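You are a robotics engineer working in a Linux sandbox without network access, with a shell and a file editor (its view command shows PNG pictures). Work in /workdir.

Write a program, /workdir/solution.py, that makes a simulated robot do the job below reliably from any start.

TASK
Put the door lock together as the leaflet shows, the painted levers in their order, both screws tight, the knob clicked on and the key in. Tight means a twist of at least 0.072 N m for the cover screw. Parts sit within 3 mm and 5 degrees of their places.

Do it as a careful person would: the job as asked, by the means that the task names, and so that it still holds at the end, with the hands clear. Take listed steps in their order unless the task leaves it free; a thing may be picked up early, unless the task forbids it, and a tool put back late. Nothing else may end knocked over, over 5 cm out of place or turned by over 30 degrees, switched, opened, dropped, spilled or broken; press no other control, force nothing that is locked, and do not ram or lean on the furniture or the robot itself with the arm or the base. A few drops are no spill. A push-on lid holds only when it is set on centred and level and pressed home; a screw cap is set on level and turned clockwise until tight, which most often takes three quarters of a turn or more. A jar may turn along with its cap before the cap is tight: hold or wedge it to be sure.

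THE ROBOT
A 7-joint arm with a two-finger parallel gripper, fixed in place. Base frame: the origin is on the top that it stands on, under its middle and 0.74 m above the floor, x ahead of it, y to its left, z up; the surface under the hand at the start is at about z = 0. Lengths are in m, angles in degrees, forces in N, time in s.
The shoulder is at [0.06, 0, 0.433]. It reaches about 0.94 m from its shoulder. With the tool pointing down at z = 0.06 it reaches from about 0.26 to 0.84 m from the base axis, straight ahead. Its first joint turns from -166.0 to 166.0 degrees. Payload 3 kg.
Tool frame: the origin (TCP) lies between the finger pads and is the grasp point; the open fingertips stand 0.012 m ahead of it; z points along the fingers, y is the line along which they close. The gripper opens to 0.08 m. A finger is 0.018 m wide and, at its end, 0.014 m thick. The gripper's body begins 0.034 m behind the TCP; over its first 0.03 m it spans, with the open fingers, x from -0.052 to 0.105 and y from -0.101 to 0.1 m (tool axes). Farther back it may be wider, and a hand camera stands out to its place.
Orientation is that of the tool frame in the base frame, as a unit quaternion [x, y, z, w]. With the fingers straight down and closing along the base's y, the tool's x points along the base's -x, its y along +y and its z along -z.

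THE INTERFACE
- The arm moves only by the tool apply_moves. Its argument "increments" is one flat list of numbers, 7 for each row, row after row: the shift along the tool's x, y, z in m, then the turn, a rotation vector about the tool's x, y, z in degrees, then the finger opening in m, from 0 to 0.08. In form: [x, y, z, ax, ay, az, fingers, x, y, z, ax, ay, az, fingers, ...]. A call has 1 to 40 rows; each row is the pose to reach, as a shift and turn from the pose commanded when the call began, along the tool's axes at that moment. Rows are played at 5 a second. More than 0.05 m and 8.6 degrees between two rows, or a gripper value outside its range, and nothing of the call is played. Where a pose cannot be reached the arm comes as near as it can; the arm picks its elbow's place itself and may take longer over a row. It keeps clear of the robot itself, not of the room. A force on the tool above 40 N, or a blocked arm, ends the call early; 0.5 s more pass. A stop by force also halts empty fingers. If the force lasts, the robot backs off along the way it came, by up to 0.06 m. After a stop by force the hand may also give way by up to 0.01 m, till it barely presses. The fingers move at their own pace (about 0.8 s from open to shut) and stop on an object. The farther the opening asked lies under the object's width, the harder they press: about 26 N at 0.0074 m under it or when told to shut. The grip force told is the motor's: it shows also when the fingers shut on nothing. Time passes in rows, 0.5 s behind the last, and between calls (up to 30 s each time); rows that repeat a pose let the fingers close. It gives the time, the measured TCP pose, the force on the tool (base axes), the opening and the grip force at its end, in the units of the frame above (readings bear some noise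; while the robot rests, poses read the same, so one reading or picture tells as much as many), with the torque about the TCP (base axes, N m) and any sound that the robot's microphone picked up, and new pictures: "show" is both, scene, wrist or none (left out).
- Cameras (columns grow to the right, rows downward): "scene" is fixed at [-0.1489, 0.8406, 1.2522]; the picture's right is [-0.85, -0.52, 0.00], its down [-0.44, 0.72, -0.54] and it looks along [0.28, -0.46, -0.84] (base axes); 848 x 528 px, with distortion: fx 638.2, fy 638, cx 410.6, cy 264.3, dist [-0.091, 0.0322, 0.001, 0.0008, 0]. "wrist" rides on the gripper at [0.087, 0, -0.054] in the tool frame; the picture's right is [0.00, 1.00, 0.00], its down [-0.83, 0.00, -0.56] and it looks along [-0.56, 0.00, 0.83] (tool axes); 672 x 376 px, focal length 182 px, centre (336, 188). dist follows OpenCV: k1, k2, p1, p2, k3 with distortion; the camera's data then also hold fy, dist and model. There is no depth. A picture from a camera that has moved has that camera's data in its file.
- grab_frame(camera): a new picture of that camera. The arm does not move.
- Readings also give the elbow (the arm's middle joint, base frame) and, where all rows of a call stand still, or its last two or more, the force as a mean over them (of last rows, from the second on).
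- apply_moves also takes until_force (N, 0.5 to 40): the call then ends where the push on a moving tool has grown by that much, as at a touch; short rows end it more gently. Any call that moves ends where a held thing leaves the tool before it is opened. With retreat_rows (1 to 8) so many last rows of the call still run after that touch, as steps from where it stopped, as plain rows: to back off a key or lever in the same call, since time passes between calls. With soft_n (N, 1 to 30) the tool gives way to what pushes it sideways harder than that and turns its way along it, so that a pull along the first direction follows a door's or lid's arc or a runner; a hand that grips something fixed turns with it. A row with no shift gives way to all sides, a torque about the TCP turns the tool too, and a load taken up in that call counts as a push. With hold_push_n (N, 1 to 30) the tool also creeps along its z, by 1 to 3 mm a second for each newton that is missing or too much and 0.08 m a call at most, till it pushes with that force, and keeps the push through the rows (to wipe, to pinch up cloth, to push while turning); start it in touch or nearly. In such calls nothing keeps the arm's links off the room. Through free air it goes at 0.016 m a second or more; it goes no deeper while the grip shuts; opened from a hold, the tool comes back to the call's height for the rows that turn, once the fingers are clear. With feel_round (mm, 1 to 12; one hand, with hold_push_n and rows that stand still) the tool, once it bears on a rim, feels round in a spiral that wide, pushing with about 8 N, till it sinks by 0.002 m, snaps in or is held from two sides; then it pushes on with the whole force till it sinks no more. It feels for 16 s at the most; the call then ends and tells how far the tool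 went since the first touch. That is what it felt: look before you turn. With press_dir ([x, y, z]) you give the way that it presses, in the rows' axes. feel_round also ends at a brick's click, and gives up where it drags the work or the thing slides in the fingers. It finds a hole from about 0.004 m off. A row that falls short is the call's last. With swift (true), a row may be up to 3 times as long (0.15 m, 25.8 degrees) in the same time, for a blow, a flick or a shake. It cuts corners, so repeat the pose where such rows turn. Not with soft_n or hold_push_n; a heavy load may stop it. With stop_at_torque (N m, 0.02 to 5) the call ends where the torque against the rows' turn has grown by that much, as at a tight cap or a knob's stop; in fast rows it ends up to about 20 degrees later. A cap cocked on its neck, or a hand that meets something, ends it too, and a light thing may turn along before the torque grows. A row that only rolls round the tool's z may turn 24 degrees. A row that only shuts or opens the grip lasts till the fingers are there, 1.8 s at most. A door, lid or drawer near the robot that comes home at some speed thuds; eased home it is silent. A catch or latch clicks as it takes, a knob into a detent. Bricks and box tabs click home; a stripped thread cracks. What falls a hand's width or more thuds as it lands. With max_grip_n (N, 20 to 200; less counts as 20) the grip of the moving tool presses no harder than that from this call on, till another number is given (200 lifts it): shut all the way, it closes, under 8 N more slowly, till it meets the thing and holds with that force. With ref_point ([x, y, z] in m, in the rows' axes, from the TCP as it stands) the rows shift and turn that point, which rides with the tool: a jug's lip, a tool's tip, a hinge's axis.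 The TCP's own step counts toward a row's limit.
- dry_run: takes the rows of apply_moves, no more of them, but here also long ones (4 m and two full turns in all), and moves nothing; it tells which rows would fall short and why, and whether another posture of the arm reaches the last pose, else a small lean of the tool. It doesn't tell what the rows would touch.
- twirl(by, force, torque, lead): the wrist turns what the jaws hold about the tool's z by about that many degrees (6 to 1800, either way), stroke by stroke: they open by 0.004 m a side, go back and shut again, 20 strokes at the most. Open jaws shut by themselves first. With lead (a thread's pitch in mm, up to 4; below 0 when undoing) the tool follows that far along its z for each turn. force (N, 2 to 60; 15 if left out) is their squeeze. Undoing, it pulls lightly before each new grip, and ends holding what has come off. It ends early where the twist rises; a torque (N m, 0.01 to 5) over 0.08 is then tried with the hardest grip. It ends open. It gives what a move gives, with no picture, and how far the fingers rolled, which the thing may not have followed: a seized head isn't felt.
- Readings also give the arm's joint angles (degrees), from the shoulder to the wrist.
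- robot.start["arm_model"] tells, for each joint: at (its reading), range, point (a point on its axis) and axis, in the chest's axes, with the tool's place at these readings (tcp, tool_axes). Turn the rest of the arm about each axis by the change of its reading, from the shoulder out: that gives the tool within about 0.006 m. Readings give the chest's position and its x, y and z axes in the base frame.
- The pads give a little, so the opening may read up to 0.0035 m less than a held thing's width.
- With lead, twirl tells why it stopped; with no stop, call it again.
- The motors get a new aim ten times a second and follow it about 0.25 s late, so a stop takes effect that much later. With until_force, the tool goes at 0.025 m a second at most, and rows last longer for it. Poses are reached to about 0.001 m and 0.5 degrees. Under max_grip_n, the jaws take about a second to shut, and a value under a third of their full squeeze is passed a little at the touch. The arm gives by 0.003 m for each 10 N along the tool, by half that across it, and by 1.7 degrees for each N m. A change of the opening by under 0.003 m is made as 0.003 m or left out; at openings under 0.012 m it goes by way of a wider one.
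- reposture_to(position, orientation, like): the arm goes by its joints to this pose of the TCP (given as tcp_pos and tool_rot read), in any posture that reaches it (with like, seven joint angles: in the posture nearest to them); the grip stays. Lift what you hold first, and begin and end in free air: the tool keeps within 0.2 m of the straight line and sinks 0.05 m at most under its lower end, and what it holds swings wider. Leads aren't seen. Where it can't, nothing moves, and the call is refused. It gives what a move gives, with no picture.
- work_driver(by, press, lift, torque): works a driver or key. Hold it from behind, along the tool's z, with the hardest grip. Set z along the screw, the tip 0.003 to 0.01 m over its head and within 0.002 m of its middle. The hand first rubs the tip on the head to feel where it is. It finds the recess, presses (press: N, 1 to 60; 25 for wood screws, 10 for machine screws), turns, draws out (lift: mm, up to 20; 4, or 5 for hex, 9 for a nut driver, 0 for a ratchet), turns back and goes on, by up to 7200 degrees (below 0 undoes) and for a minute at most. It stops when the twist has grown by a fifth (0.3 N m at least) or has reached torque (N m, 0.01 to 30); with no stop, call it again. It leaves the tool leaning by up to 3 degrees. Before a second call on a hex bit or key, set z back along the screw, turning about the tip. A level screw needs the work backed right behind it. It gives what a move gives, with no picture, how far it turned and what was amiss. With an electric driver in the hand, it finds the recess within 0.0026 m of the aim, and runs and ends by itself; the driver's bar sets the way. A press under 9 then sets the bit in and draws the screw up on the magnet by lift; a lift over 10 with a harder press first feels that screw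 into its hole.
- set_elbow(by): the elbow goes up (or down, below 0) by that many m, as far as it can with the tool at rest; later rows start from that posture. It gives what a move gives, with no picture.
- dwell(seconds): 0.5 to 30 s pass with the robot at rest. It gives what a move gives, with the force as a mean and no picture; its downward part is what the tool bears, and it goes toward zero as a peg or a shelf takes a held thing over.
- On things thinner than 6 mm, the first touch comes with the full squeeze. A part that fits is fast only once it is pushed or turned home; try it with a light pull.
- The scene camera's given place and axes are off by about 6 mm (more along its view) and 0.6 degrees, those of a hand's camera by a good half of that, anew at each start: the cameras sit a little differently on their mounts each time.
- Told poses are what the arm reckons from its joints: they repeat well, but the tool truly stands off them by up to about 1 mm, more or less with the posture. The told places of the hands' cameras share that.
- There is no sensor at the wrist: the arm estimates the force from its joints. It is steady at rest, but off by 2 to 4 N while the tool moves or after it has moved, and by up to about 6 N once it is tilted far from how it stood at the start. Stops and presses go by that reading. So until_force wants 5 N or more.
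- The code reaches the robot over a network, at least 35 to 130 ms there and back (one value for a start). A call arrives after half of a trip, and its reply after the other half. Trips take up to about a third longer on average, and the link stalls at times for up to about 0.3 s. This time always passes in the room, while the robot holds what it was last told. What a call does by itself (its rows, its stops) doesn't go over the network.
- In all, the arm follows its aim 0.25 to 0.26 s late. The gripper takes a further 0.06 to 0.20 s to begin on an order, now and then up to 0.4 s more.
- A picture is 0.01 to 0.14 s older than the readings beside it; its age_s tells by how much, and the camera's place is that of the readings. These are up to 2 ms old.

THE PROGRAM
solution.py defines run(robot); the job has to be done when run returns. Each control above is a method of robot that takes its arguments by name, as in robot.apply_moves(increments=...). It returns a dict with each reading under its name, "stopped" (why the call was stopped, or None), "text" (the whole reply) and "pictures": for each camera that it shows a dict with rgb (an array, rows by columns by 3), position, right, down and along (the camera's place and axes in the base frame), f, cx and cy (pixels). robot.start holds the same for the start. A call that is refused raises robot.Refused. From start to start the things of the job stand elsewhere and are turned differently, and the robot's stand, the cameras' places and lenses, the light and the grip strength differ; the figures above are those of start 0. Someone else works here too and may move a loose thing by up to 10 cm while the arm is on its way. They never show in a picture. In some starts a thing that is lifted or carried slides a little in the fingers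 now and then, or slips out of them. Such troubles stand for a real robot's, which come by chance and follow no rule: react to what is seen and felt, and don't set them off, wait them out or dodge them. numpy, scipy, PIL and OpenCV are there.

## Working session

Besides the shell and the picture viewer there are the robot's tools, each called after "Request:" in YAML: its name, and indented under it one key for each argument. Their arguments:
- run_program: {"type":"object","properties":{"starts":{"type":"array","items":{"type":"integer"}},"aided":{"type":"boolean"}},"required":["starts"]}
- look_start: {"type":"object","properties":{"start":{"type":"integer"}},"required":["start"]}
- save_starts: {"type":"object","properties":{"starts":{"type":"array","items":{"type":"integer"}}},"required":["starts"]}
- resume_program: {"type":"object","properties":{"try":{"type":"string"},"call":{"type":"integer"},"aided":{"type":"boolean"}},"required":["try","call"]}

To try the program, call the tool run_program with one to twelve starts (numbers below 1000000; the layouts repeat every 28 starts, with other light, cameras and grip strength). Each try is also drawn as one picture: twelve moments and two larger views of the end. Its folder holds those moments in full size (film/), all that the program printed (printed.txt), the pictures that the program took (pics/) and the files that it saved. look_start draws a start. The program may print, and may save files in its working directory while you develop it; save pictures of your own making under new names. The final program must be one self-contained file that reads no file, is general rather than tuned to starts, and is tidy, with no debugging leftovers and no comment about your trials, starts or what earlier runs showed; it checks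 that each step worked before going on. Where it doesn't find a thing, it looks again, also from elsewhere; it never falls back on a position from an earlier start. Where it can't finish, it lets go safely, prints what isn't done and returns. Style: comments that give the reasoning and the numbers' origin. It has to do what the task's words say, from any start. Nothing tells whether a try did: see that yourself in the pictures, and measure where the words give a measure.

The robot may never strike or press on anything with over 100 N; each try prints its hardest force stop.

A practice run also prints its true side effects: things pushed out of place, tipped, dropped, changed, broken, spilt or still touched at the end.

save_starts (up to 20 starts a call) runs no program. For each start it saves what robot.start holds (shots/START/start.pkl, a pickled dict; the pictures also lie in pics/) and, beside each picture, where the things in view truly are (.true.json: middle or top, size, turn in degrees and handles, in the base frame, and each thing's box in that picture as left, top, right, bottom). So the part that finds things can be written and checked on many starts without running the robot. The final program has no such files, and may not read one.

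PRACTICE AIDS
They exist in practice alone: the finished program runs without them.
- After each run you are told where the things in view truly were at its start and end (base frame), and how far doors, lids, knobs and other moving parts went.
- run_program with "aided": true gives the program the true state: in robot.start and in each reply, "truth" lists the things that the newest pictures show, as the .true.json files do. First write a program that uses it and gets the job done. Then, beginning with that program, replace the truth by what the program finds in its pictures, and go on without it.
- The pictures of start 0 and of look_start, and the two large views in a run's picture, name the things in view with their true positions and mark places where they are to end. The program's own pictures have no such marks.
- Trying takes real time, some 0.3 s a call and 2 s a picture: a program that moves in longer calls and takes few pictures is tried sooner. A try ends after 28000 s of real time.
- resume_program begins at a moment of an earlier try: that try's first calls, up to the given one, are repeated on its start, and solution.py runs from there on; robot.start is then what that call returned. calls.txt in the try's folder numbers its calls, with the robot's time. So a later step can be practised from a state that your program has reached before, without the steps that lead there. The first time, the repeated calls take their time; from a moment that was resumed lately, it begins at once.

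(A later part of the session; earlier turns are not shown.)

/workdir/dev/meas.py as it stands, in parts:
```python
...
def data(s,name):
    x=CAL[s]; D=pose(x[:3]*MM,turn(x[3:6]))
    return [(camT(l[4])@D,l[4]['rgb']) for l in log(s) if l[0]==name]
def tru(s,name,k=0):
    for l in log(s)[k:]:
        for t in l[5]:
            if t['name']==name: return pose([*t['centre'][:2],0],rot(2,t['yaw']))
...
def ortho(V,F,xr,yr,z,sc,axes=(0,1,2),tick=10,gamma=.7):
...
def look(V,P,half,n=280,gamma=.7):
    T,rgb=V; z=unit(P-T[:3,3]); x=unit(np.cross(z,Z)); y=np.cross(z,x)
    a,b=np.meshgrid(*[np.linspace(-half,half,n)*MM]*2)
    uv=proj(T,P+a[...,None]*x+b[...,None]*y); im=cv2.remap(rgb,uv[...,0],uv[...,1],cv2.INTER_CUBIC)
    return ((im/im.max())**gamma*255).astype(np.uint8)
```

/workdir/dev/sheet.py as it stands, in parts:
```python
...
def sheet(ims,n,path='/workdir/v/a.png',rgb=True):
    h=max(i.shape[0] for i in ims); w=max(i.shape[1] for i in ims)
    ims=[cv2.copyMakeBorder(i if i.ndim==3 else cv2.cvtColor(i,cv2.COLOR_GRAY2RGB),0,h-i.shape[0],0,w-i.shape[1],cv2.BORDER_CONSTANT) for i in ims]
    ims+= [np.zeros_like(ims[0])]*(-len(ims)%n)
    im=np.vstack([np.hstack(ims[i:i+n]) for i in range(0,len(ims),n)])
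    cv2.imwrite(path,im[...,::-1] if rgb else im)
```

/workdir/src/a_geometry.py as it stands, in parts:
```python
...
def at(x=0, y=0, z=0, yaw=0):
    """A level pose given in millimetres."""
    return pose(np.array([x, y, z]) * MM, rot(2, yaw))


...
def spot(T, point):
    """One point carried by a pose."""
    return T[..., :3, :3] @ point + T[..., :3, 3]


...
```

```bash
cd /workdir; cat src/a_geometry.py src/b_kinematics.py
```

```text
import itertools

import cv2
import numpy as np
from scipy import ndimage
from scipy.spatial.transform import Rotation

MM = 1e-3
X, Y, Z = np.eye(3)


# ----------------------------------------------------------------------------
# Poses (4 x 4 matrices; metres and degrees)
# ----------------------------------------------------------------------------

def rot(axis, degrees):
    """Rotation(s) about the x, y or z axis (0, 1, 2)."""
    a = np.radians(np.asarray(degrees, float))
    i, j = (axis + 1) % 3, (axis + 2) % 3
    R = np.zeros(a.shape + (3, 3))
    R[..., axis, axis] = 1
    R[..., i, i] = R[..., j, j] = np.cos(a)
    R[..., j, i] = np.sin(a)
    R[..., i, j] = -np.sin(a)
    return R


def turn(vector):
    """Rotation(s) from rotation vectors in degrees."""
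    return Rotation.from_rotvec(vector, degrees=True).as_matrix()


def turn_of(R):
    """Rotation vector(s) in degrees."""
    return Rotation.from_matrix(R[..., :3, :3]).as_rotvec(degrees=True)


def pose(position=(0, 0, 0), R=np.eye(3)):
    position = np.asarray(position, float)
    T = np.zeros(np.broadcast_shapes(position.shape[:-1], R.shape[:-2]) + (4, 4))
    T[..., :3, :3], T[..., :3, 3], T[..., 3, 3] = R, position, 1
    return T


def at(x=0, y=0, z=0, yaw=0):
    """A level pose given in millimetres."""
    return pose(np.array([x, y, z]) * MM, rot(2, yaw))


def inv(T):
    return np.linalg.inv(T)


def carry(T, points):
    """Points (n x 3) carried by one pose or a stack of poses."""
    return points @ np.swapaxes(T[..., :3, :3], -1, -2) + T[..., None, :3, 3]


def spot(T, point):
    """One point carried by a pose."""
    return T[..., :3, :3] @ point + T[..., :3, 3]


def length(v):
    return np.sqrt(np.einsum('...i,...i->...', v, v))


def unit(v):
    return v / np.maximum(length(v), 1e-12)[..., None]


def wrap(degrees, period=360):
    return (degrees + period / 2) % period - period / 2


def yaw_of(T):
    return np.degrees(np.arctan2(T[..., 1, 0], T[..., 0, 0]))


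def tilt_of(T):
    return np.degrees(np.arccos(np.clip(T[..., 2, 2], -1, 1)))


def between(A, B, fractions):
    """Poses on the straight way from A to B."""
    f = np.asarray(fractions, float)[:, None]
    D = inv(A) @ B
    return A @ pose(f * D[:3, 3], turn(f * turn_of(D)))


def grid(*axes):
    """Every combination of the given values, one per row."""
    return np.stack(np.meshgrid(*axes, indexing='ij'), -1).reshape(-1, len(axes)).astype(float)


def block(T, low, high):
    """An obstacle: the box between two corners (mm) in frame T, as (pose, half sizes)."""
    low, high = np.array(low) * MM, np.array(high) * MM
    return T @ pose((low + high) / 2), (high - low) / 2


def gap(points, radii, blocks):
    """Least distance between spheres (... x n x 3) and blocks; negative where they overlap."""
    best = np.full(points.shape[:-2], 1.0)
    flat = points.reshape(-1, 3).astype(np.float32)
    low, high = flat.min(0), flat.max(0)
    for T, half in blocks:
        reach = np.abs(T[:3, :3]) @ half + 0.1
        if (T[:3, 3] + reach < low).any() or (T[:3, 3] - reach > high).any():
            continue
        R = T[:3, :3].T.astype(np.float32)
        d = np.abs(R @ flat.T - (R @ T[:3, 3:]).astype(np.float32)) - half[:, None].astype(np.float32)
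        outside = np.maximum(d, 0)
        d = np.sqrt((outside * outside).sum(0)) + np.minimum(d.max(0), 0)
        best = np.minimum(best, (d.reshape(points.shape[:-1]) - radii).min(-1))
    return best
# ----------------------------------------------------------------------------
# The arm's kinematics and outline
# ----------------------------------------------------------------------------

# Link lengths and joint ranges as robot.start["arm_model"] gives them, written
# for the posture in which all readings are zero (the arm points straight up).
SHOULDER = np.array([0.06, 0.0, 0.433])
UPPER_ARM = np.array([0.0825, 0.0, 0.316])
FOREARM = np.array([-0.0825, 0.0, 0.384])
WRIST_TO_TCP = np.array([-0.088, 0.0, 0.207])
RANGES = np.array([[-164, 164], [-99, 99], [-164, 164], [6, 174], [-164, 164], [-33, 120], [-209, 119]], float)
FINGERS_DOWN = np.diag([-1.0, 1.0, -1.0])
FINGERTIP = 12 * MM

# The robot's own stand: its plate (which overhangs the bench), the foot under
# it, the base, and the column of the first joint.
STAND = [block(np.eye(4), *corners) for corners in (
    ((-200, -200, 70), (160, 200, 100)), ((-130, -130, 0), (130, 130, 70)),
    ((-100, -98, 100), (135, 98, 240)), ((-5, -65, 240), (125, 65, 500)),
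    ((-200, -200, 100), (-110, 200, 1500)))]


def links(q):
    """Frames of the upper arm, the forearm, the wrist and the tool for joint angles (... x 7)."""
    q = np.asarray(q, float)
    R3 = rot(2, q[..., 0]) @ rot(1, q[..., 1]) @ rot(2, q[..., 2])
    R4 = R3 @ rot(1, q[..., 3])
    R5 = R4 @ rot(2, q[..., 4])
    R6 = R5 @ rot(1, q[..., 5])
    wrist = SHOULDER + R3 @ UPPER_ARM + R4 @ FOREARM
    return (pose(SHOULDER, R3), pose(wrist, R5), pose(wrist, R6),
            pose(wrist + R6 @ WRIST_TO_TCP, R6 @ rot(2, q[..., 6])))


def tool_pose(q):
    return links(q)[3]


def slack(q):
    """Degrees left to the nearest end of a joint's range."""
    return np.minimum(q - RANGES[:, 0], RANGES[:, 1] - q).min(-1)


def postures(T, step=8.0):
    """All postures that reach a tool pose, in closed form for a series of last joint angles."""
    q7 = np.arange(RANGES[6, 0] + 4, RANGES[6, 1], step)
    R6 = T[:3, :3] @ rot(2, -q7)
    reach = T[:3, 3] - R6 @ WRIST_TO_TCP - SHOULDER
    a, b = length(UPPER_ARM), length(FOREARM)
    found = []
    with np.errstate(invalid='ignore', divide='ignore'):
        bend = np.arccos((length(reach) ** 2 - a * a - b * b) / (2 * a * b))
        q4 = np.degrees(bend + np.arctan2(*UPPER_ARM[::2]) - np.arctan2(*FOREARM[::2]))
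        u = rot(1, -q4) @ UPPER_ARM + FOREARM
        w = np.einsum('nji,nj->ni', R6, reach)
        roll = np.degrees(np.arcsin(-w[:, 1] / u[:, 0]))
        for q5 in (roll, wrap(180 - roll)):
            q6 = wrap(np.degrees(np.arctan2(u[:, 0] * np.cos(np.radians(q5)), u[:, 2]) - np.arctan2(w[:, 0], w[:, 2])))
            M = R6 @ rot(1, -q6) @ rot(2, -q5) @ rot(1, -q4)
            for s in (1, -1):
                q1 = np.degrees(np.arctan2(s * M[:, 1, 2], s * M[:, 0, 2]))
                q3 = np.degrees(np.arctan2(s * M[:, 2, 1], -s * M[:, 2, 0]))
                found.append(np.stack([q1, s * tilt_of(M), q3, q4, q5, q6, q7], 1))
    q = np.concatenate(found)
    return q[slack(q) > 0]


def follow(q, path):
    """Postures (steps x n x 7) along tool poses, by the least joint motion, as the controller moves."""
    q, out = np.array(q, float), []
    for T in path:
        for _ in range(2):
            upper, fore, wrist, tool = links(q)
            axes = np.stack([np.broadcast_to(Z, (len(q), 3)), rot(2, q[:, 0]) @ Y, upper[:, :3, 2], upper[:, :3, 1],
                             fore[:, :3, 2], fore[:, :3, 1], tool[:, :3, 2]], 1)
            pivots = np.stack([upper[:, :3, 3]] * 3 + [spot(upper, UPPER_ARM)] + [wrist[:, :3, 3]] * 2
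                              + [tool[:, :3, 3]], 1)
            J = np.concatenate([np.cross(axes, tool[:, None, :3, 3] - pivots), axes], 2)
            error = np.c_[T[:3, 3] - tool[:, :3, 3], np.radians(turn_of(T @ inv(tool)))]
            q = q + np.degrees(J @ np.linalg.solve(np.swapaxes(J, 1, 2) @ J + 1e-5 * np.eye(6), error[..., None]))[..., 0]
        out.append(q)
    return np.array(out)


def spheres(*groups):
    """Spheres (x, y, z, radius) from groups of coordinates in mm."""
    return np.concatenate([grid(*(np.atleast_1d(v) for v in group)) for group in groups]) * MM


# The links and the hand as spheres, sized from pictures of the robot.
LINK_SPHERES = (
    spheres((0, 0, [130, 220], 62), (82, [-50, 50], 316, 62)),
    spheres((0, 0, [-290, -220], 60), (0, -40, -170, 50), (0, -85, [-120, -60], 42), (0, -75, 0, 54)),
    spheres((0, 0, 0, 56), (-88, 0, [-40, 5, 50], 48)))
PALM_SPHERES = spheres(
    ([-12, 12], np.linspace(-92, 92, 14), -42, 8), (0, np.linspace(-82, 82, 7), [-62, -104], 24),
    (0, [-66, 66], -130, 30), (95, [-8, 8], -66, 21), (40, 0, -90, 12), (62, 0, -80, 12),
    (-41, [-7, 7], [-52, -72], 13))


def finger_spheres(opening):
    one = spheres(([-5.5, 0, 5.5], [4, 10.5], [8, 0], 4), ([-5, 5], 13, -11, 6), ([-5, 5], 19, -22, 7))
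    one[:, 1] += opening / 2
    return np.concatenate([one, one * [1, -1, 1, 1]])


def hand_spheres(opening):
    return np.concatenate([PALM_SPHERES, finger_spheres(opening)])


def clearance(q, hand, blocks):
    """Least distance of the arm and the hand's spheres to the blocks, the stand and the shoulder."""
    groups = LINK_SPHERES + (hand,)
    points = np.concatenate([carry(T, s[:, :3]) for T, s in zip(links(q), groups)], -2)
    radii = np.concatenate([s[:, 3] for s in groups])
    n = len(LINK_SPHERES[0])
    least = np.minimum(gap(points, radii, blocks), gap(points[..., 2:, :], radii[2:], STAND))
    for side, drop in ((-0.065, 0), (0.065, 0), (-0.04, 0.09), (0.04, 0.09)):
        bulge = SHOULDER + rot(2, q[..., 0]) @ np.array([0, side, -drop])
        least = np.minimum(least, (length(points[..., n:, :] - bulge[..., None, :]) - radii[n:]).min(-1) - 0.06)
    return least


def plan_route(start, goal, hand, blocks, margin, rng):
    """Postures between which the joints can run straight with the margin kept (a two-tree random search).

    Near either end, which may itself be closer to something, the margin grows with the tool's way.
    """
    ends = np.array([start, goal])
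    end_room = clearance(ends, hand, blocks) - 1.5 * MM
    end_points = tool_pose(ends)[:, :3, 3]

    def free_share(a, b):
        """How much of the way from a to b is free."""
        f = np.linspace(0, 1, int(np.abs((b - a) * [1, 1, 0.7, 0.7, 0.4, 0.4, 0.25]).sum() / 2.5) + 3)
        q = a + f[:, None] * (b - a)
        away = length(tool_pose(q)[:, None, :3, 3] - end_points)
        hit = clearance(q, hand, blocks) < np.minimum(margin, (end_room + 0.15 * away).min(1))
        return f[max(hit.argmax() - 2, 0)] if hit.any() else 1.0

    if free_share(start, goal) == 1:
        return [start, goal]
    trees = [[[start]], [[goal]]]
    for attempt in range(300):
        grown, other = trees[attempt % 2], trees[1 - attempt % 2]
        # Samples lean back and open the elbow, which lifts the hand over the bench.
        sample = start + rng.uniform(-0.1, 1.1) * (goal - start) + rng.normal(0, 6 + attempt / 3, 7)
        sample[1] *= rng.uniform(0, 1)
        sample[3] -= rng.uniform(0, 30)
        sample = np.clip(sample, RANGES[:, 0] + 6, RANGES[:, 1] - 6)
        branch = min(grown, key=lambda way: length(way[-1] - sample))
        share = free_share(branch[-1], sample)
        if share == 0:
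            continue
        branch = branch + [branch[-1] + share * (sample - branch[-1])]
        grown.append(branch)
        meeting = min(other, key=lambda way: length(way[-1] - branch[-1]))
        if free_share(branch[-1], meeting[-1]) == 1:
            way = (branch + meeting[::-1])[::1 if attempt % 2 == 0 else -1]
            route, i = [way[0]], 0
            while i < len(way) - 1:
                i = next(j for j in range(len(way) - 1, i, -1) if j == i + 1 or free_share(way[i], way[j]) == 1)
                route.append(way[i])
            return route
    return None
```

```bash
cd /workdir; cat src/c_shapes.py src/e_view.py
```

```text
# ----------------------------------------------------------------------------
# Shapes. A solid is a list of faces, a face a list of loops (its rim, then its
# holes) that run anticlockwise as seen from outside. Solids are given in mm.
# ----------------------------------------------------------------------------

def circle(radius, x=0, y=0, sides=20):
    a = np.arange(sides) * 2 * np.pi / sides
    return np.c_[x + radius * np.cos(a), y + radius * np.sin(a)]


def rectangle(x0, x1, y0, y1):
    return np.array([[x0, y0], [x1, y0], [x1, y1], [x0, y1]], float)


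def level(outline, z):
    return np.c_[outline, np.full(len(outline), float(z))]


def band(lower, upper):
    """The faces between two loops."""
    return [[quad] for quad in np.stack([lower, np.roll(lower, -1, 0), np.roll(upper, -1, 0), upper], 1)]


def prism(outline, z0, z1, holes=()):
    loops = [np.array(outline, float)] + [np.array(hole, float)[::-1] for hole in holes]
    faces = [[level(loop, z1) for loop in loops], [level(loop[::-1], z0) for loop in loops]]
    return faces + [face for loop in loops for face in band(level(loop, z0), level(loop, z1))]


def box(x0, x1, y0, y1, z0, z1):
    return prism(rectangle(x0, x1, y0, y1), z0, z1)


def loft(loops):
    return [[loops[0][::-1]], [loops[-1]]] + [face for a, b in zip(loops, loops[1:]) for face in band(a, b)]


def lathe(profile, x=0, y=0, sides=20):
    """A round solid from (radius, z) pairs, bottom first."""
    return loft([level(circle(radius, x, y, sides), z) for radius, z in profile])


def mark(outline, z):
    """Something flat on an upper face: paint, or the mouth of a blind hole."""
    return [[level(outline, z)]]


def moved(solid, R=np.eye(3), shift=(0, 0, 0)):
    return [[loop @ R.T + shift for loop in face] for face in solid]


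class Shape:
    """Solids prepared for matching with pictures: points along their edges, and what hides them."""

    def __init__(self, solids, spacing=1.5):
        triangles, normals, edges, self.boxes = [], [], {}, []
        for number, solid in enumerate(solids):
            for face in solid:
                normal = unit(np.cross(face[0], np.roll(face[0], -1, 0)).sum(0))
                for loop in face:
                    if len(solid) > 1:
                        triangles += [loop[[0, i, i + 1]] for i in range(1, len(loop) - 1)]
                        normals += [normal] * (len(loop) - 2)
                    corners = list(map(tuple, loop))
                    for a, b in zip(corners, corners[1:] + corners[:1]):
                        edges.setdefault((number, frozenset((a, b))), [a, b, normal, normal])[3] = normal
            corners = np.concatenate([face[0] for face in solid])
            if len(solid) > 1:
                self.boxes.append((corners.min(0), corners.max(0)))
        self.triangles, self.normals = np.array(triangles) * MM, np.array(normals)
        self.corners = np.unique(self.triangles.reshape(-1, 3), axis=0)
        self.low, self.high = self.corners.min(0), self.corners.max(0)
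        self.middle = (self.low + self.high) / 2
        self.radius = length(self.corners - self.middle).max()

        self.edges = np.array(list(edges.values()))
        a, b, left, right = self.edges.transpose(1, 0, 2)
        count = np.maximum(np.round(length(b - a) / spacing), 1).astype(int)
        edge = np.repeat(np.arange(len(a)), count)
        share = np.concatenate([(np.arange(n) + 0.5) / n for n in count])
        points = (a[edge] + share[:, None] * (b - a)[edge]) * MM
        left, right = left[edge], right[edge]
        sharp = ((left * right).sum(1) < np.cos(np.radians(33))) | (left == right).all(1)
        # Where two solids meet flush, or one lies in the other, no edge shows.
        over_left, over_right, over_both = (self.holds(points + 0.2 * MM * d)
                                            for d in (left - right, right - left, left + right))
        keep = ~(over_left & over_right) & ((over_left | over_right) == over_both) | (left == right).all(1)
        keep = np.where(sharp, keep, ~over_both)
        self.edge, self.share = edge[keep], share[keep]
        self.points, self.left, self.right, self.sharp = points[keep], left[keep], right[keep], sharp[keep]
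        self.steps = ((b - a) / count[:, None])[self.edge] * MM

    def crossings(self, eye, points, side=1, short=0.0):
        """How often the sight line to each point enters the solids (side -1: leaves them)."""
        height = ((eye - self.triangles[:, 0]) * self.normals).sum(1)
        facing = side * height > 0
        a, b, c = (self.triangles[facing] - eye).transpose(1, 0, 2)
        rays = points - eye
        signs = [rays @ np.cross(p, q).T < 0 for p, q in ((a, b), (b, c), (c, a))]
        passed = side * (rays @ self.normals[facing].T + height[facing]) < -short
        through = passed & (signs[0] == signs[1]) & (signs[0] == signs[2])
        # The triangles of a hole run the other way round and cancel those of its face.
        return side * (2 * (through & signs[0]).sum(1) - through.sum(1))

    def holds(self, points):
        far = np.array([0.31, 0.47, 0.83])
        return self.crossings(far, points) > self.crossings(far, points, -1)

    def hides(self, eye, points):
        return self.crossings(eye, points, short=0.15 * MM) > 0

    def visible(self, eye):
        """Indices of the edge points that show from an eye (in the shape's frame)."""
        rays = eye - self.points
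        left, right = (rays * self.left).sum(1) > 0, (rays * self.right).sum(1) > 0
        shown = np.flatnonzero(np.where(self.sharp, left | right, left != right))
        return shown[~self.hides(eye, self.points[shown])]

    def blocks(self, T):
        return [block(T, low, high) for low, high in self.boxes]
# ----------------------------------------------------------------------------
# Pictures of the hand camera
# ----------------------------------------------------------------------------

def camera_pose(picture):
    axes = np.array([picture['right'], picture['down'], picture['along']]).T
    return pose(picture['position'], Rotation.from_matrix(axes).as_matrix())


def sample(image, pixels):
    """Image values between the pixels, at (rows x columns x 2) places."""
    return cv2.remap(image, pixels.astype(np.float32), None, cv2.INTER_LINEAR, borderMode=cv2.BORDER_REPLICATE)


class View:
    def __init__(self, T, rgb):
        self.T, self.rgb = T, rgb
        self.f, self.centre = 181.7, np.array([335.5, 187.5])
        self.smooth = cv2.GaussianBlur(rgb.astype(np.float32), (0, 0), 0.5)
        self.clear = np.zeros(rgb.shape[:2], bool)
        self.clear[3:322, 3:-3] = True
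        self.clear[230:, 130:275] = self.clear[230:, 395:540] = False

    @property
    def eye(self):
        return self.T[:3, 3]

    def project(self, points):
        local = (points - self.eye) @ self.T[:3, :3]
        return local[..., :2] * (self.f / np.maximum(local[..., 2:], 1e-3)) + self.centre

    def shows(self, pixels):
        rows, columns = self.clear.shape
        u, v = np.moveaxis(np.clip(pixels + 0.5, 0, [columns - 1, rows - 1]).astype(int), -1, 0)
        return self.clear[v, u]

    def nearest_edges(self, pixels, normals, reach):
        """For each pixel, the way along its normal to the likeliest edge, and how plain that is (0 to 1)."""
        offsets = np.arange(-reach - 1.5, reach + 1.6, 0.5)
        line = pixels[:, None] + offsets[:, None] * normals[:, None]
        along = normals[:, None, ::-1] * [1, -1]
        colours = sum(sample(self.smooth, line + k * along) for k in (-1, 0, 1)) / 3
        slope = length(colours[:, 2:] - colours[:, :-2])
        contrast = slope / (length(colours[:, 1:-1]) + 60)
        peak = (slope[:, 1:-1] >= slope[:, :-2]) & (slope[:, 1:-1] > slope[:, 2:])
        plain = peak * np.clip((contrast[:, 1:-1] - 0.012) / 0.05, 0, None)
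        best = (np.sqrt(plain) * np.exp(-(offsets[2:-2] / reach) ** 2)).argmax(1)
        n = np.arange(len(pixels))
        before, top, after = slope[n, best], slope[n, best + 1], slope[n, best + 2]
        fine = 0.25 * (after - before) / np.maximum(2 * top - before - after, 1e-3)
        return offsets[best + 2] + np.clip(fine, -0.25, 0.25), np.minimum(plain[n, best], 1)
```

```bash
cd /workdir/dev; cat meas.py modelfit.py fit1.py fit2.py calib0.py sheet.py cam.py base0.py
```

```text
import sys; sys.path.insert(0,'../src')
from a_geometry import *
from sheet import *
import pickle, functools
np.set_printoptions(precision=2,suppress=True,linewidth=150)
CAL=pickle.load(open('calib1.pkl','rb'))
def camT(p): return pose(p['position'],Rotation.from_matrix(np.array([p['right'],p['down'],p['along']]).T).as_matrix())
@functools.lru_cache(None)
def log(s): return pickle.load(open(f'../runs/007_start{s}/log.pkl','rb'))
def data(s,name):
    x=CAL[s]; D=pose(x[:3]*MM,turn(x[3:6]))
    return [(camT(l[4])@D,l[4]['rgb']) for l in log(s) if l[0]==name]
def tru(s,name,k=0):
    for l in log(s)[k:]:
        for t in l[5]:
            if t['name']==name: return pose([*t['centre'][:2],0],rot(2,t['yaw']))
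def proj(T,P):
    q=(P-T[:3,3])@T[:3,:3]; return (q[...,:2]/q[...,2:]*181.7+[335.5,187.5]).astype(np.float32)
def ortho(V,F,xr,yr,z,sc,axes=(0,1,2),tick=10,gamma=.7):
    a,b=np.meshgrid(np.arange(xr[0],xr[1],1/sc),np.arange(yr[1],yr[0],-1/sc))
    P=F[:3,3]+(a[...,None]*F[:3,axes[0]]+b[...,None]*F[:3,axes[1]]+z*F[:3,axes[2]])*MM
    ims=[]
    for T,rgb in V:
        uv=proj(T,P); im=cv2.remap(rgb,uv[...,0],uv[...,1],cv2.INTER_CUBIC).astype(np.float32)
        if len(V)>1: im[(uv[...,1]<0)|(uv[...,1]>236)|(uv[...,0]<0)|(uv[...,0]>671)]=np.nan
        ims.append(im)
    im=np.nan_to_num(np.nanmean(ims,0)); im=((im/im.max())**gamma*255).astype(np.uint8)
    for x in range(int(np.ceil(xr[0]/tick))*tick,xr[1],tick):
        cv2.putText(im,str(x),(int((x-xr[0])*sc)-8,im.shape[0]-3),0,.38,(0,255,255))
        for y in range(int(np.ceil(yr[0]/tick))*tick,yr[1],tick):
            cv2.circle(im,(int((x-xr[0])*sc),int((yr[1]-y)*sc)),1,(255,0,0),-1); cv2.putText(im,str(y),(0,int((yr[1]-y)*sc)+4),0,.38,(0,255,255))
    return im
def look(V,P,half,n=280,gamma=.7):
    T,rgb=V; z=unit(P-T[:3,3]); x=unit(np.cross(z,Z)); y=np.cross(z,x)
    a,b=np.meshgrid(*[np.linspace(-half,half,n)*MM]*2)
    uv=proj(T,P+a[...,None]*x+b[...,None]*y); im=cv2.remap(rgb,uv[...,0],uv[...,1],cv2.INTER_CUBIC)
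    return ((im/im.max())**gamma*255).astype(np.uint8)
import re
from meas import *
exec(open('../src/c_shapes.py').read()); exec(open('view0.py').read())
def draw(shape,T,v,sc=3,pad=12):
    i=shape.visible(spot(inv(T),v.eye)); uv=v.project(carry(T,shape.points[i])); uv=uv[v.shows(uv)]
    lo=np.maximum(uv.min(0)-pad,0).astype(int); hi=(uv.max(0)+pad).astype(int)
    im=v.rgb[lo[1]:hi[1],lo[0]:hi[0]]; sc=sc/max(im.shape[:2]) if sc>20 else sc
    im=cv2.resize(((im/im.max())**.7*255).astype(np.uint8),None,fx=sc,fy=sc,interpolation=cv2.INTER_CUBIC)
    for p in (uv-lo+.5)*sc-.5: cv2.circle(im,tuple((p*16).astype(int)),10,(255,0,255),-1,cv2.LINE_AA,4)
    return im
def modelfit(src,sets,spacing=1.0,reaches=(5,5,4,3,3,2,2,1.5,1.5,1.2),tilt=1e4,zfix=30,cal=0):
    """sets: list of (views, pose)"""
    toks=re.findall(r'~([a-z]\w*=)?(-?[\d.]+)',src); k=iter(range(999)); names={}
    def sub(m):
        i=next(k)
        if m.group(1): names[m.group(1)[:-1]]=i
        return f'p[{i}]'
    code=re.sub(r'~([a-z]\w*=)?(-?[\d.]+)',sub,src); p=np.array([float(t[1]) for t in toks]); p0=p.copy(); n=len(p)
    make=lambda p:eval(code,{**globals(),'p':p,**{a:p[i] for a,i in names.items()}})
    class Q(Shape):
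        def holds(s,x): return np.zeros(len(x),bool)
    e0=Q(make(p),99).edges[:,:2]; dE=np.array([(Q(make(p+.01*d),99).edges[:,:2]-e0)/.01 for d in np.eye(n)]).reshape((n,)+e0.shape)
    sets=[[[View(*v) for v in V],T] for V,T in sets]; nv=sum(len(s[0]) for s in sets); off=np.zeros((nv,3)); m=n+6*len(sets)
    cs=np.zeros((len(sets),6))
    z0=[s[1][2,3]*1000 for s in sets]
    for reach in reaches:
        S=Shape(make(p),spacing); N=m+3*nv+6*len(sets); mc=m+3*nv; H=np.zeros((N,N)); g=np.zeros(N); j=0; R=[]
        for si,(V,T) in enumerate(sets):
            for v in V:
                i=S.visible(spot(inv(T),v.eye)); i=i[v.shows(v.project(carry(T,S.points[i])))]
                if len(i):
                    P=carry(T,S.points[i]); uv=v.project(P); t=v.project(P+S.steps[i]@T[:3,:3].T)-uv; nr=unit(t)[:,::-1]*[1,-1]
                    r,w=v.nearest_edges(uv,nr,reach); R.append(r[w>.5]); w=w*np.minimum(length(t),3)/2/(1+(r/(reach*.35))**2)**2
                    G=np.stack([((v.project(P+d*1e-5)-uv)*nr).sum(1)*100 for d in np.eye(3)],1)
                    J=np.zeros((len(i),N)); sh=S.share[i][:,None]
                    J[:,:n]=((dE[:,S.edge[i],0]*(1-sh)+dE[:,S.edge[i],1]*sh)*(G@T[:3,:3])).sum(-1).T
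                    J[:,n+6*si:n+6*si+6]=np.c_[G,np.cross((P-T[:3,3])*1000,G)*np.pi/180]; J[:,m+3*j:m+3*j+3]=-G
                    if cal: J[:,mc+6*si:mc+6*si+6]=-np.c_[G@v.T[:3,:3],np.cross((P-v.eye)*1000,G)@v.T[:3,:3]*np.pi/180]
                    H+=J.T@(J*w[:,None]); g+=J.T@(w*r)
                j+=1
            a=n+6*si; H[a+2,a+2]+=zfix; g[a+2]-=zfix*(T[2,3]*1000-z0[si])
            H[a+3,a+3]+=tilt*100; H[a+4,a+4]+=tilt*100
        H[:n,:n]+=np.eye(n)*.3; g[:n]-=.3*(p-p0); H[m:mc,m:mc]+=np.eye(3*nv)*8; g[m:mc]-=8*off.ravel(); H+=np.eye(N)*.01
        x=np.linalg.solve(H,g); p=p+x[:n]; off+=x[m:mc].reshape(-1,3); j=0
        for si,s in enumerate(sets):
            d=x[n+6*si:n+6*si+6]; s[1]=pose(s[1][:3,3]+d[:3]*MM,turn(d[3:])@s[1][:3,:3])
            c=x[mc+6*si:mc+6*si+6]; cs[si]+=c
            for v in s[0]: v.T=pose(x[m+3*j:m+3*j+3]*MM)@v.T@pose(c[:3]*MM,turn(c[3:])); j+=1
    sd=np.sqrt(np.diag(np.linalg.inv(H)))[:n]*.5; k=iter(range(999))
    def out(mm):
        i=next(k); return (mm.group(1) or '')+'%.1f'%p[i]+('?' if sd[i]>.3 else '')
    print(re.sub(r'~([a-z]\w*=)?(-?[\d.]+)',out,src))
    print('  med',np.median(np.abs(np.concatenate(R))).round(2),'view off sd',off.std(0),[(s[1][:3,3]*1000,yaw_of(s[1]).round(2)) for s in sets])
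    if cal: print('  cal',cs); modelfit.cs=cs
    return Shape(make(p),spacing),sets
from modelfit import *
src='''[box(~-105,~124,~-91,~91,0,~b=20),
box(~x0=-83,~x1=77,~y0=-65,~y1=65,b,~f=23.6),
box(x0,~xi=-80,y0,y1,f,~t=44), box(xi,x1,y0,~yi=-62,f,t), box(xi,~19,~yj=62,y1,f,t), box(~39.5,x1,yj,y1,f,t),
box(~xj=74,x1,yi,~-30.5,f,t), box(xj,x1,~1.5,~30.5,f,t), box(xj,x1,~52.5,yj,f,t),
box(x1,~112,~-71,~71,b,f), box(~13,~45,y1,~77,b,f),
prism(circle(~11,~fx=11,~fy=15.5),f,~25.5,[circle(~7.5,fx,fy)]),
prism(circle(~6,~kx=2,~ky=-42.5),f,~27,[circle(~3.5,kx,ky)]),
prism(circle(~pr=6.5,~ax=-65,~ay=17.4),f,~pt=44,[circle(~hr=2.5,ax,ay)]),
prism(circle(pr,~bx=57,~by=15.6),f,pt,[circle(hr,bx,by)]),
lathe([(~lr=7.5,f),(lr,~lz=29)],~lx=-50,~ly=-14.4), lathe([(~qr=3.2,lz),(qr,~41),(~2,~43.4)],lx,ly),
box(~dx0=-27.3,~dx1=-15,~-4,~-1,f,~dz=26), box(dx0,dx1,~-28,~-25,f,dz), box(~-37,~-34,~-22.4,~-6.4,f,~26),
box(~sx0=-36,~sx1=-16,~31.1,~34.2,f,~sz=25.5), box(sx0,sx1,~49,~52,f,sz), box(~-49,~-45,~33.5,~49.5,f,~38),
box(~gx0=25.3,~gx1=37.1,~34,~37,f,~gz=25.5), box(gx0,gx1,~46,~49,f,gz),
lathe([(~er=3,f),(er,~ez=38),(~es=2,~et=40)],~ex=97.7,~62.5), lathe([(er,f),(er,ez),(es,et)],ex,~-63.5)]'''
S,sets=modelfit(src,[(data(0,'case'),at(316.7,182,0,-90.21)),(data(14,'case'),at(500,-60,0,-45)@at(22,4.5,0,-.2))],1.5,cal=1,reaches=(5,4,3,3,2,2,1.5,1.5,1.2,1.2,1.2))
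for s,c in zip((0,14),modelfit.cs): CAL[s]=CAL[s]+c
pickle.dump(CAL,open('calib1.pkl','wb'))
from modelfit import *
o=[]
def go(src,s,n,F=None,ks=(4,10),off=np.eye(4),**kw):
    print(n); S,sets=modelfit(src,[(data(s,n),(tru(s,n) if F is None else F)@off)],**kw)
    for k in ks: o.append(draw(S,sets[0][1],sets[0][0][k],380))
go('[box(~-62,~h=24,~-9.5,~9.5,0,~t=4),box(h,~62,~-15,~15,0,~19),lathe([(~r=3,t),(r,~16),(~1.8,~18.5)],~-3,~0)]',19,'deadbolt',cal=1)
go('[box(~-50.5,~a=-43,~-12,~10,0,~17),box(a,~b=12,~-2,~6,0,~14),moved(prism([(b,0),(~c=50.5,0),(c,~2),(~37,~t=17),(b,t)],~-12,~8),rot(0,90))]',14,'latch bolt')
go('[lathe([(~a=7,0),(a,~b=3)]),lathe([(~c=9.5,b),(c,~d=17)]),prism(circle(~6.8),d,~22.5,[rectangle(-~e=4.5,e,-e,e)]),box(~-10,~-3,4,~21,~4,~15)]',14,'follower',off=at(0,-5))
go('[box(-~a=14,a,~b=2,~12.5,0,~19),box(-~c=9,c,~d=-3,b,0,~t=14),box(-~e=8,e,~-12.5,d,0,t)]',16,'snib',ks=(2,6),reaches=(9,9,7,7,5,5,4,3,3,2,2,1.5,1.5),cal=1)
go('[lathe([(~a=20,0),(a,~7.5),(~17,~t=10)]),mark(circle(~6),t)]',16,'knob rose',reaches=(9,9,7,7,5,5,4,3,3,2,2,1.5,1.5),cal=1)
go('[lathe([(~a=10,0),(a,~b=24)]),loft([level(circle(1)*[p_,q_],z_) for p_,q_,z_ in ((~20,~13,b),(~26,~16.5,~28),(~27,~16.6,~38),(~24,~14,~43),(~17,~9.5,~46.5),(~3,~2,~48))])]',14,'knob',F=tru(14,'oval door knob'),ks=(2,3))
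go('[box(~a=-15.5,~b=15.5,-~c=71,c,~d=21,~24),box(~e=12.5,b,-c,c,0,d),box(a,e,-c,-~g=56,0,d),box(a,e,g,c,0,d)]',23,'bolt keep',ks=(9,12),cal=1)
go('[lathe([(~a=2.4,0),(a,~b=12)]),lathe([(~c=4.4,b),(c,~14.5),(~3,~16)])]',23,'screw',F=at(285,-685))
go('[moved(prism(circle(~13,0,~65),-~t=2.2,t,[circle(~6,0,~65)]),rot(2,90)@rot(0,90)),lathe([(~r=2.8,~h=18),(r,53)]),box(~-49.5,~-41.5,~-7.5,~.5,h,~61),box(~-110,~20,~-25,~15,0,h),mark(circle(~2.5,~-75,~-3),h),mark(circle(~2.5,~-97,~-3),h),mark(rectangle(~-2,~2,~-14,-3),h)]',14,'door key',off=at(0,.5),ks=(1,2,4,7),reaches=(9,9,7,7,5,5,4,3,3,2,2,1.5,1.5))
o.append(ortho(data(14,'lock cover')[:3],tru(14,'lock cover'),(-90,90),(-75,75),2,2.1,tick=20))
o.append(ortho(data(14,'lock cover')[:3],tru(14,'lock cover'),(-70,25),(-65,10),8,4))
o+=[look(data(14,'lock cover')[k],spot(tru(14,'lock cover'),np.array([-.02,-.035,0])),45,380) for k in (10,12)]
o.append(cv2.resize(data(14,'lock cover')[0][1][225:320,195:290],None,fx=4,fy=4,interpolation=cv2.INTER_CUBIC))
sheet(o,5)
import sys; sys.path.insert(0,'../src')
from a_geometry import *
import pickle
from scipy.optimize import least_squares
np.set_printoptions(precision=3,suppress=True,linewidth=150)
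def camT(p): return pose(p['position'],Rotation.from_matrix(np.array([p['right'],p['down'],p['along']]).T).as_matrix())
res={}
for s in (14,19,16,23,0):
    L=pickle.load(open(f'../runs/007_start{s}/log.pkl','rb'))
    M=np.array([inv(pose(x[3]['tcp_pos'],Rotation.from_quat(x[3]['tool_rot']).as_matrix()))@camT(x[4]) for x in L])
    print(s,'mount',M[:,:3,3].mean(0)*1000,M[:,:3,3].std(0)*1000,M[:,:3,2].mean(0)*10)
    sift=cv2.SIFT_create(1500,contrastThreshold=0.02); mask=np.zeros((376,672),np.uint8); mask[:325]=255; mask[230:,130:540]=0
    F=[sift.detectAndCompute(cv2.cvtColor(x[4]['rgb'],cv2.COLOR_RGB2GRAY),mask) for x in L]
    T=np.array([camT(x[4]) for x in L]); bf=cv2.BFMatcher(); I=[];J=[];A=[];B=[]
    for i in range(len(L)):
        for j in range(i):
            if length(T[i,:3,3]-T[j,:3,3])>0.3 or F[i][1] is None or F[j][1] is None or len(F[j][1])<3: continue
            for m,n in bf.knnMatch(F[i][1],F[j][1],k=2):
                if m.distance<0.7*n.distance: I.append(i);J.append(j);A.append(F[i][0][m.queryIdx].pt);B.append(F[j][0][m.trainIdx].pt)
    I,J,A,B=map(np.array,(I,J,A,B)); A-=.25; B-=.25
    def r(x,sel):
        D=pose(x[:3]*MM,turn(x[3:6])); TT=T@D
        def ray(k,uv):
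            n=(uv-[336+x[8],188+x[9]])/(181.7+x[6]); n=n*(1+x[7]*.01*(n*n).sum(1))[:,None]
            return unit(np.einsum('nij,nj->ni',TT[k,:3,:3],np.c_[n,np.ones(len(n))]))
        a=ray(I[sel],A[sel]); b=ray(J[sel],B[sel]); t=unit(TT[I[sel],:3,3]-TT[J[sel],:3,3])
        return 182*(np.cross(a,b)*t).sum(1)/np.sqrt(length(np.cross(a,t))**2+length(np.cross(b,t))**2)
    x=np.zeros(10); al=np.ones(len(I),bool)
    for th in (8,3,1.5):
        sel=np.abs(r(x,al))<th
        x[:6]=least_squares(lambda y:r(np.r_[y,x[6:]],sel),x[:6],loss='cauchy',f_scale=th/4).x
    print(len(I),sel.sum(),x[:6],np.median(np.abs(r(x,sel)))); res[s]=x[:6].copy()
    o=least_squares(r,x,args=(sel,),loss='cauchy',f_scale=.4); print('   ',o.x,np.median(np.abs(o.fun)),np.sqrt(np.diag(np.linalg.inv(o.jac.T@o.jac)))*.4)
pickle.dump(res,open('calib0.pkl','wb'))
import cv2,numpy as np
def sheet(ims,n,path='/workdir/v/a.png',rgb=True):
    h=max(i.shape[0] for i in ims); w=max(i.shape[1] for i in ims)
    ims=[cv2.copyMakeBorder(i if i.ndim==3 else cv2.cvtColor(i,cv2.COLOR_GRAY2RGB),0,h-i.shape[0],0,w-i.shape[1],cv2.BORDER_CONSTANT) for i in ims]
    ims+= [np.zeros_like(ims[0])]*(-len(ims)%n)
    im=np.vstack([np.hstack(ims[i:i+n]) for i in range(0,len(ims),n)])
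    cv2.imwrite(path,im[...,::-1] if rgb else im)
import numpy as np, cv2, json, pickle
class Cam:
    def __init__(s,d,rgb=None):
        s.p=np.array(d['position'],float)
        s.R=np.array([d['right'],d['down'],d['along']],float)
        u,_,vt=np.linalg.svd(s.R); s.R=u@vt
        s.f=d['f']; s.fy=d.get('fy',d['f']); s.cx=d['cx']; s.cy=d['cy']
        s.dist=np.array(d.get('dist',[0]*5),float)
        s.K=np.array([[s.f,0,s.cx],[0,s.fy,s.cy],[0,0,1]])
        s.rgb=d.get('rgb',rgb)
    def proj(s,P):
        P=np.asarray(P,float); q=(P-s.p)@s.R.T
        x=q[...,0]/q[...,2]; y=q[...,1]/q[...,2]
        k1,k2,p1,p2,k3=s.dist; r2=x*x+y*y; g=1+k1*r2+k2*r2*r2+k3*r2**3
        xd=x*g+2*p1*x*y+p2*(r2+2*x*x); yd=y*g+p1*(r2+2*y*y)+2*p2*x*y
        return np.stack([s.f*xd+s.cx,s.fy*yd+s.cy],-1)
    def ray(s,uv):
        uv=np.asarray(uv,float); sh=uv.shape
        n=cv2.undistortPoints(uv.reshape(-1,1,2),s.K,s.dist).reshape(-1,2)
        d=np.c_[n,np.ones(len(n))]@s.R
        return (d/np.linalg.norm(d,axis=1)[:,None]).reshape(sh[:-1]+(3,))
    def hit(s,uv,z=0):
        d=s.ray(uv); return s.p+d*((z-s.p[2])/d[...,2])[...,None]
def load(path):
    return Cam(json.load(open(path[:-4]+'.json')),cv2.imread(path)[...,::-1].copy())
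def tri(cs,uvs):
    A=np.zeros((3,3));b=np.zeros(3)
    for c,uv in zip(cs,uvs):
        d=c.ray(uv); M=np.eye(3)-np.outer(d,d); A+=M; b+=M@c.p
    return np.linalg.solve(A,b)
import numpy as np, cv2, pickle, time, os
from scipy.spatial.transform import Rotation as Rot
def down(yaw, tilt=0.0):
    return Rot.from_euler('z',yaw,degrees=True).as_matrix()@Rot.from_euler('y',-tilt,degrees=True).as_matrix()@np.diag([-1.,1,-1])
class Arm:
    def __init__(s,robot):
        s.robot=robot; s.take(robot.start); s.g=s.r['gripper_width']; s.g=min(s.g,0.08)
    def take(s,r):
        s.r=r; s.p=np.array(r['tcp_pos']); s.R=Rot.from_quat(r['tool_rot']).as_matrix(); return r
    def rows(s,p,R,g,step=0.04,ang=8):
        d=s.R.T@(np.array(p)-s.p); w=Rot.from_matrix(s.R.T@R).as_rotvec(degrees=True)
        n=int(max(1,np.ceil(np.linalg.norm(d)/step),np.ceil(np.linalg.norm(w)/ang)))
        return [[*(d*k/n),*(w*k/n),g] for k in range(1,n+1)]
    def go(s,p,R=None,g=None,step=0.04,**kw):
        if R is None: R=s.R
        if g is not None: s.g=g
        while True:
            rows=s.rows(p,R,s.g,step)
            r=s.take(s.robot.apply_moves(increments=[float(x) for row in rows[:40] for x in row],**kw))
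            if len(rows)<=40 or r['stopped']: break
        print('go',np.round(p,4),'->',s.p,r['stopped'],'ang',round(np.degrees(Rot.from_matrix(s.R.T@R).magnitude()),2),r['ft_force'],r['joint angles'],r['clock'])
        return r
```

```bash
cd /workdir/dev; cat collect_main.py; ls ../runs ../runs/007_start0 ../shots/0 ../shots/0/pics; ls ../v | head -50
```

```text
import pickle, sys, time
sys.path.insert(0,'/workdir/dev')
from cam import Cam
MOUNT=pose([0.087,0,-0.054],np.array([[0,1,0],[-0.827,0,-0.562],[-0.562,0,0.827]]).T)
MOUNT[:3,:3]=Rotation.from_matrix(MOUNT[:3,:3]).as_matrix()
def run(robot):
    rng=np.random.default_rng(0)
    import os
    S=int(os.getcwd().split('start')[-1])
    sc=Cam(robot.start['pictures']['scene'])
    cfg={14:([(452,162),(557,259)],(608,325),{'case':(447,240),'knob':(272,255),'driver':(608,325)},['latch bolt','follower','lock cover','bolt keep','door key']),
         18:([(485,203),(559,312)],(607,365),{},['knob rose','lock cover','snib']),
         19:([(243,319),(343,199)],(371,175),{},['deadbolt','red-painted lock lever','green-painted lock lever']),
         16:([(281,319),(412,211)],(457,180),{},['snib','knob rose']),
         23:([(395,185),(498,274)],(575,335),{'screw':(552,446)},['bolt keep','lock cover','door key']),
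         0:([(249,307),(355,190)],(385,160),{'case':(385,252)},['latch spring','orange-painted lock lever','latch bolt']),
         }[S%28]
    a,b=sc.hit(cfg[0]); d=a-b; L=pose((a+b)/2,rot(2,np.degrees(np.arctan2(d[1],d[0]))-90))
    blocks=[block(np.eye(4),(-2000,-2000,-100),(2000,2000,0)),block(L,(240,-2000,0),(400,2000,2000)),block(L@pose(R=rot(1,34)),(-5,-220,-10),(100,220,320))]
    blocks.append(block(pose(sc.hit(cfg[1]),L[:3,:3]),(-50,-110,0),(50,110,200)))
    T={t['name']:t for t in robot.start['truth']}
    for t in T.values():
        h=np.array(t['size'])*500; blocks.append(block(pose([*t['centre'][:2],0],rot(2,t['yaw'])),(-h[0],-h[1],0),(h[0],h[1],t['foot_top_z'][1]*1000)))
    targets=[(n,np.array(T[n]['centre']),max(T[n]['size'])) for n in cfg[3]]
    for n,uv in cfg[2].items():
        p=sc.hit(uv,0.015 if n=='case' else 0)
        if n=='case': blocks.append(block(pose(p,L[:3,:3]),(-100,-120,-15),(100,120,25)))
        if n=='knob': blocks.append(block(pose(p),(-30,-30,0),(30,30,50))); p[2]=0.024
        if n=='driver': p[2]=0.11
        targets.append((n,p,{'case':.16,'driver':.3}.get(n,0.03)))
    q=np.array(robot.start['joint angles']); hand=hand_spheres(0.08); log=[]
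    for name,p,size in targets:
        dist=0.085+0.25*size
        views=[(0,0),(0,90),(0,180)]+[(35,az) for az in range(0,360,60)]+[(55,az) for az in (30,120,210,300)]
        for el,az in views:
            az=az+(T[name]['yaw'] if name in T else yaw_of(L))
            best=None
            for extra in (0,.015,.03,.06):
              for off in (20,0,-12) if el else (32,20):
                for spin in (0,) if el else (0,):
                    C=pose(p,rot(2,az)@rot(1,-el)@rot(2,spin))@pose([0,0,dist+extra],rot(1,-off)@np.array([[0,1,0],[1,0,0],[0,0,-1.]]))
                    G=C@inv(MOUNT); Q=postures(G); Q=Q[slack(Q)>3]
                    if len(Q): Q=Q[clearance(Q,hand,blocks)>0.012]
                    if len(Q):
                        c=np.abs(Q-q).sum(1)+np.abs(Q[:,2])+extra*1e4; k=c.argmin()
                        if best is None or c[k]<best[0]: best=(c[k],Q[k])
              if best: break
            if best is None: print(name,el,az,'no view'); continue
            t=time.time(); route=plan_route(q,best[1],hand,blocks,0.025,rng)
            if route is None: print('no route'); continue
            t=time.time()-t
            try:
              for a,b in zip(route,route[1:]):
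                n=int(np.abs(b-a).max()/60)+1
                for k in range(1,n+1):
                    qq=a+(b-a)*k/n; G=tool_pose(qq)
                    r=robot.reposture_to(position=G[:3,3].tolist(),orientation=Rotation.from_matrix(G[:3,:3]).as_quat().tolist(),like=qq.tolist())
                    q=np.array(r['joint angles'])
                    if np.abs(q-qq).max()>8 or r['stopped']: print('dev',qq.round(),q,r['stopped'])
            except robot.Refused as e: print('refused',q,qq.round(),G[:3,3].round(3),clearance(qq,hand,[]),e); continue
            f=robot.grab_frame(camera='wrist')
            log.append((name,el,az,r,f['pictures']['wrist'],f['truth']))
            if t>1: print('plan',t,len(route))
    pickle.dump(log,open('log.pkl','wb')); print(len(log))
../runs:
003_start1
004_start0
005_start0
006_start18
007_start0
007_start14
007_start16
007_start19
007_start23

../runs/007_start0:
calls.txt
film
film.png
log.pkl
pics
printed.txt
solution.py

../shots/0:
pics
start.pkl

../shots/0/pics:
000_scene.json
000_scene.png
000_scene.true.json
000_wrist.json
000_wrist.png
000_wrist.true.json
a.png
a0.png
a1.png
a2.png
a3.png
```

View /workdir/start0/pics/000_scene.png

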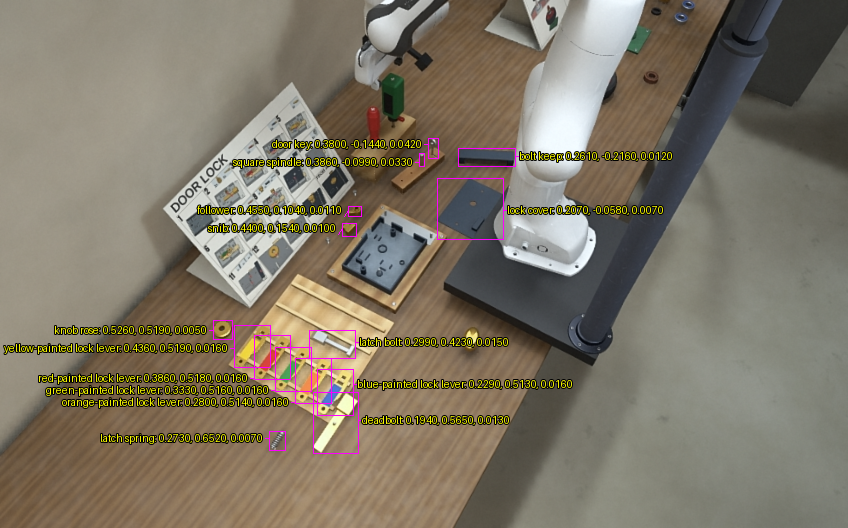

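View /workdir/start0/pics/000_wrist.png

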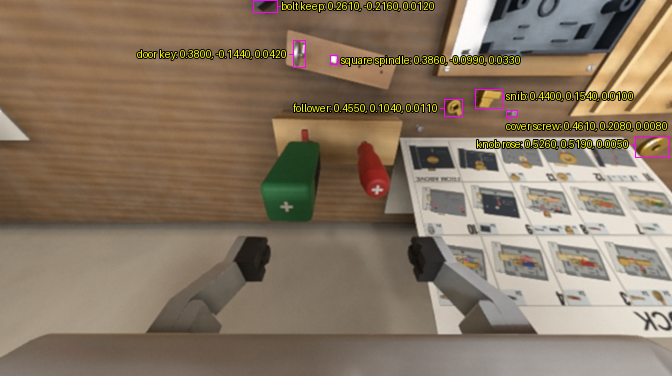

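```bash
cd /workdir/dev; cat > t.py <<'E'
from meas import *
o=[]
for s in (14,23):
    V=data(s,'bolt keep'); T=tru(s,'bolt keep'); print(len(V))
    o.append(ortho(V[:1],T@at(yaw=90),(-80,80),(-80,80),24,2.4,tick=20))
    for k in (3,6,10): o.append(look(V[min(k,len(V)-1)],spot(T,np.array([0,0,.012])),80,384))
V=data(14,'lock cover'); T=tru(14,'lock cover')
for k in (9,10,11,12): o.append(look(V[k],spot(T,np.array([0,0,.004])),100,384))
sheet(o,4)
E
python3 t.py
```

```text
5
13
```

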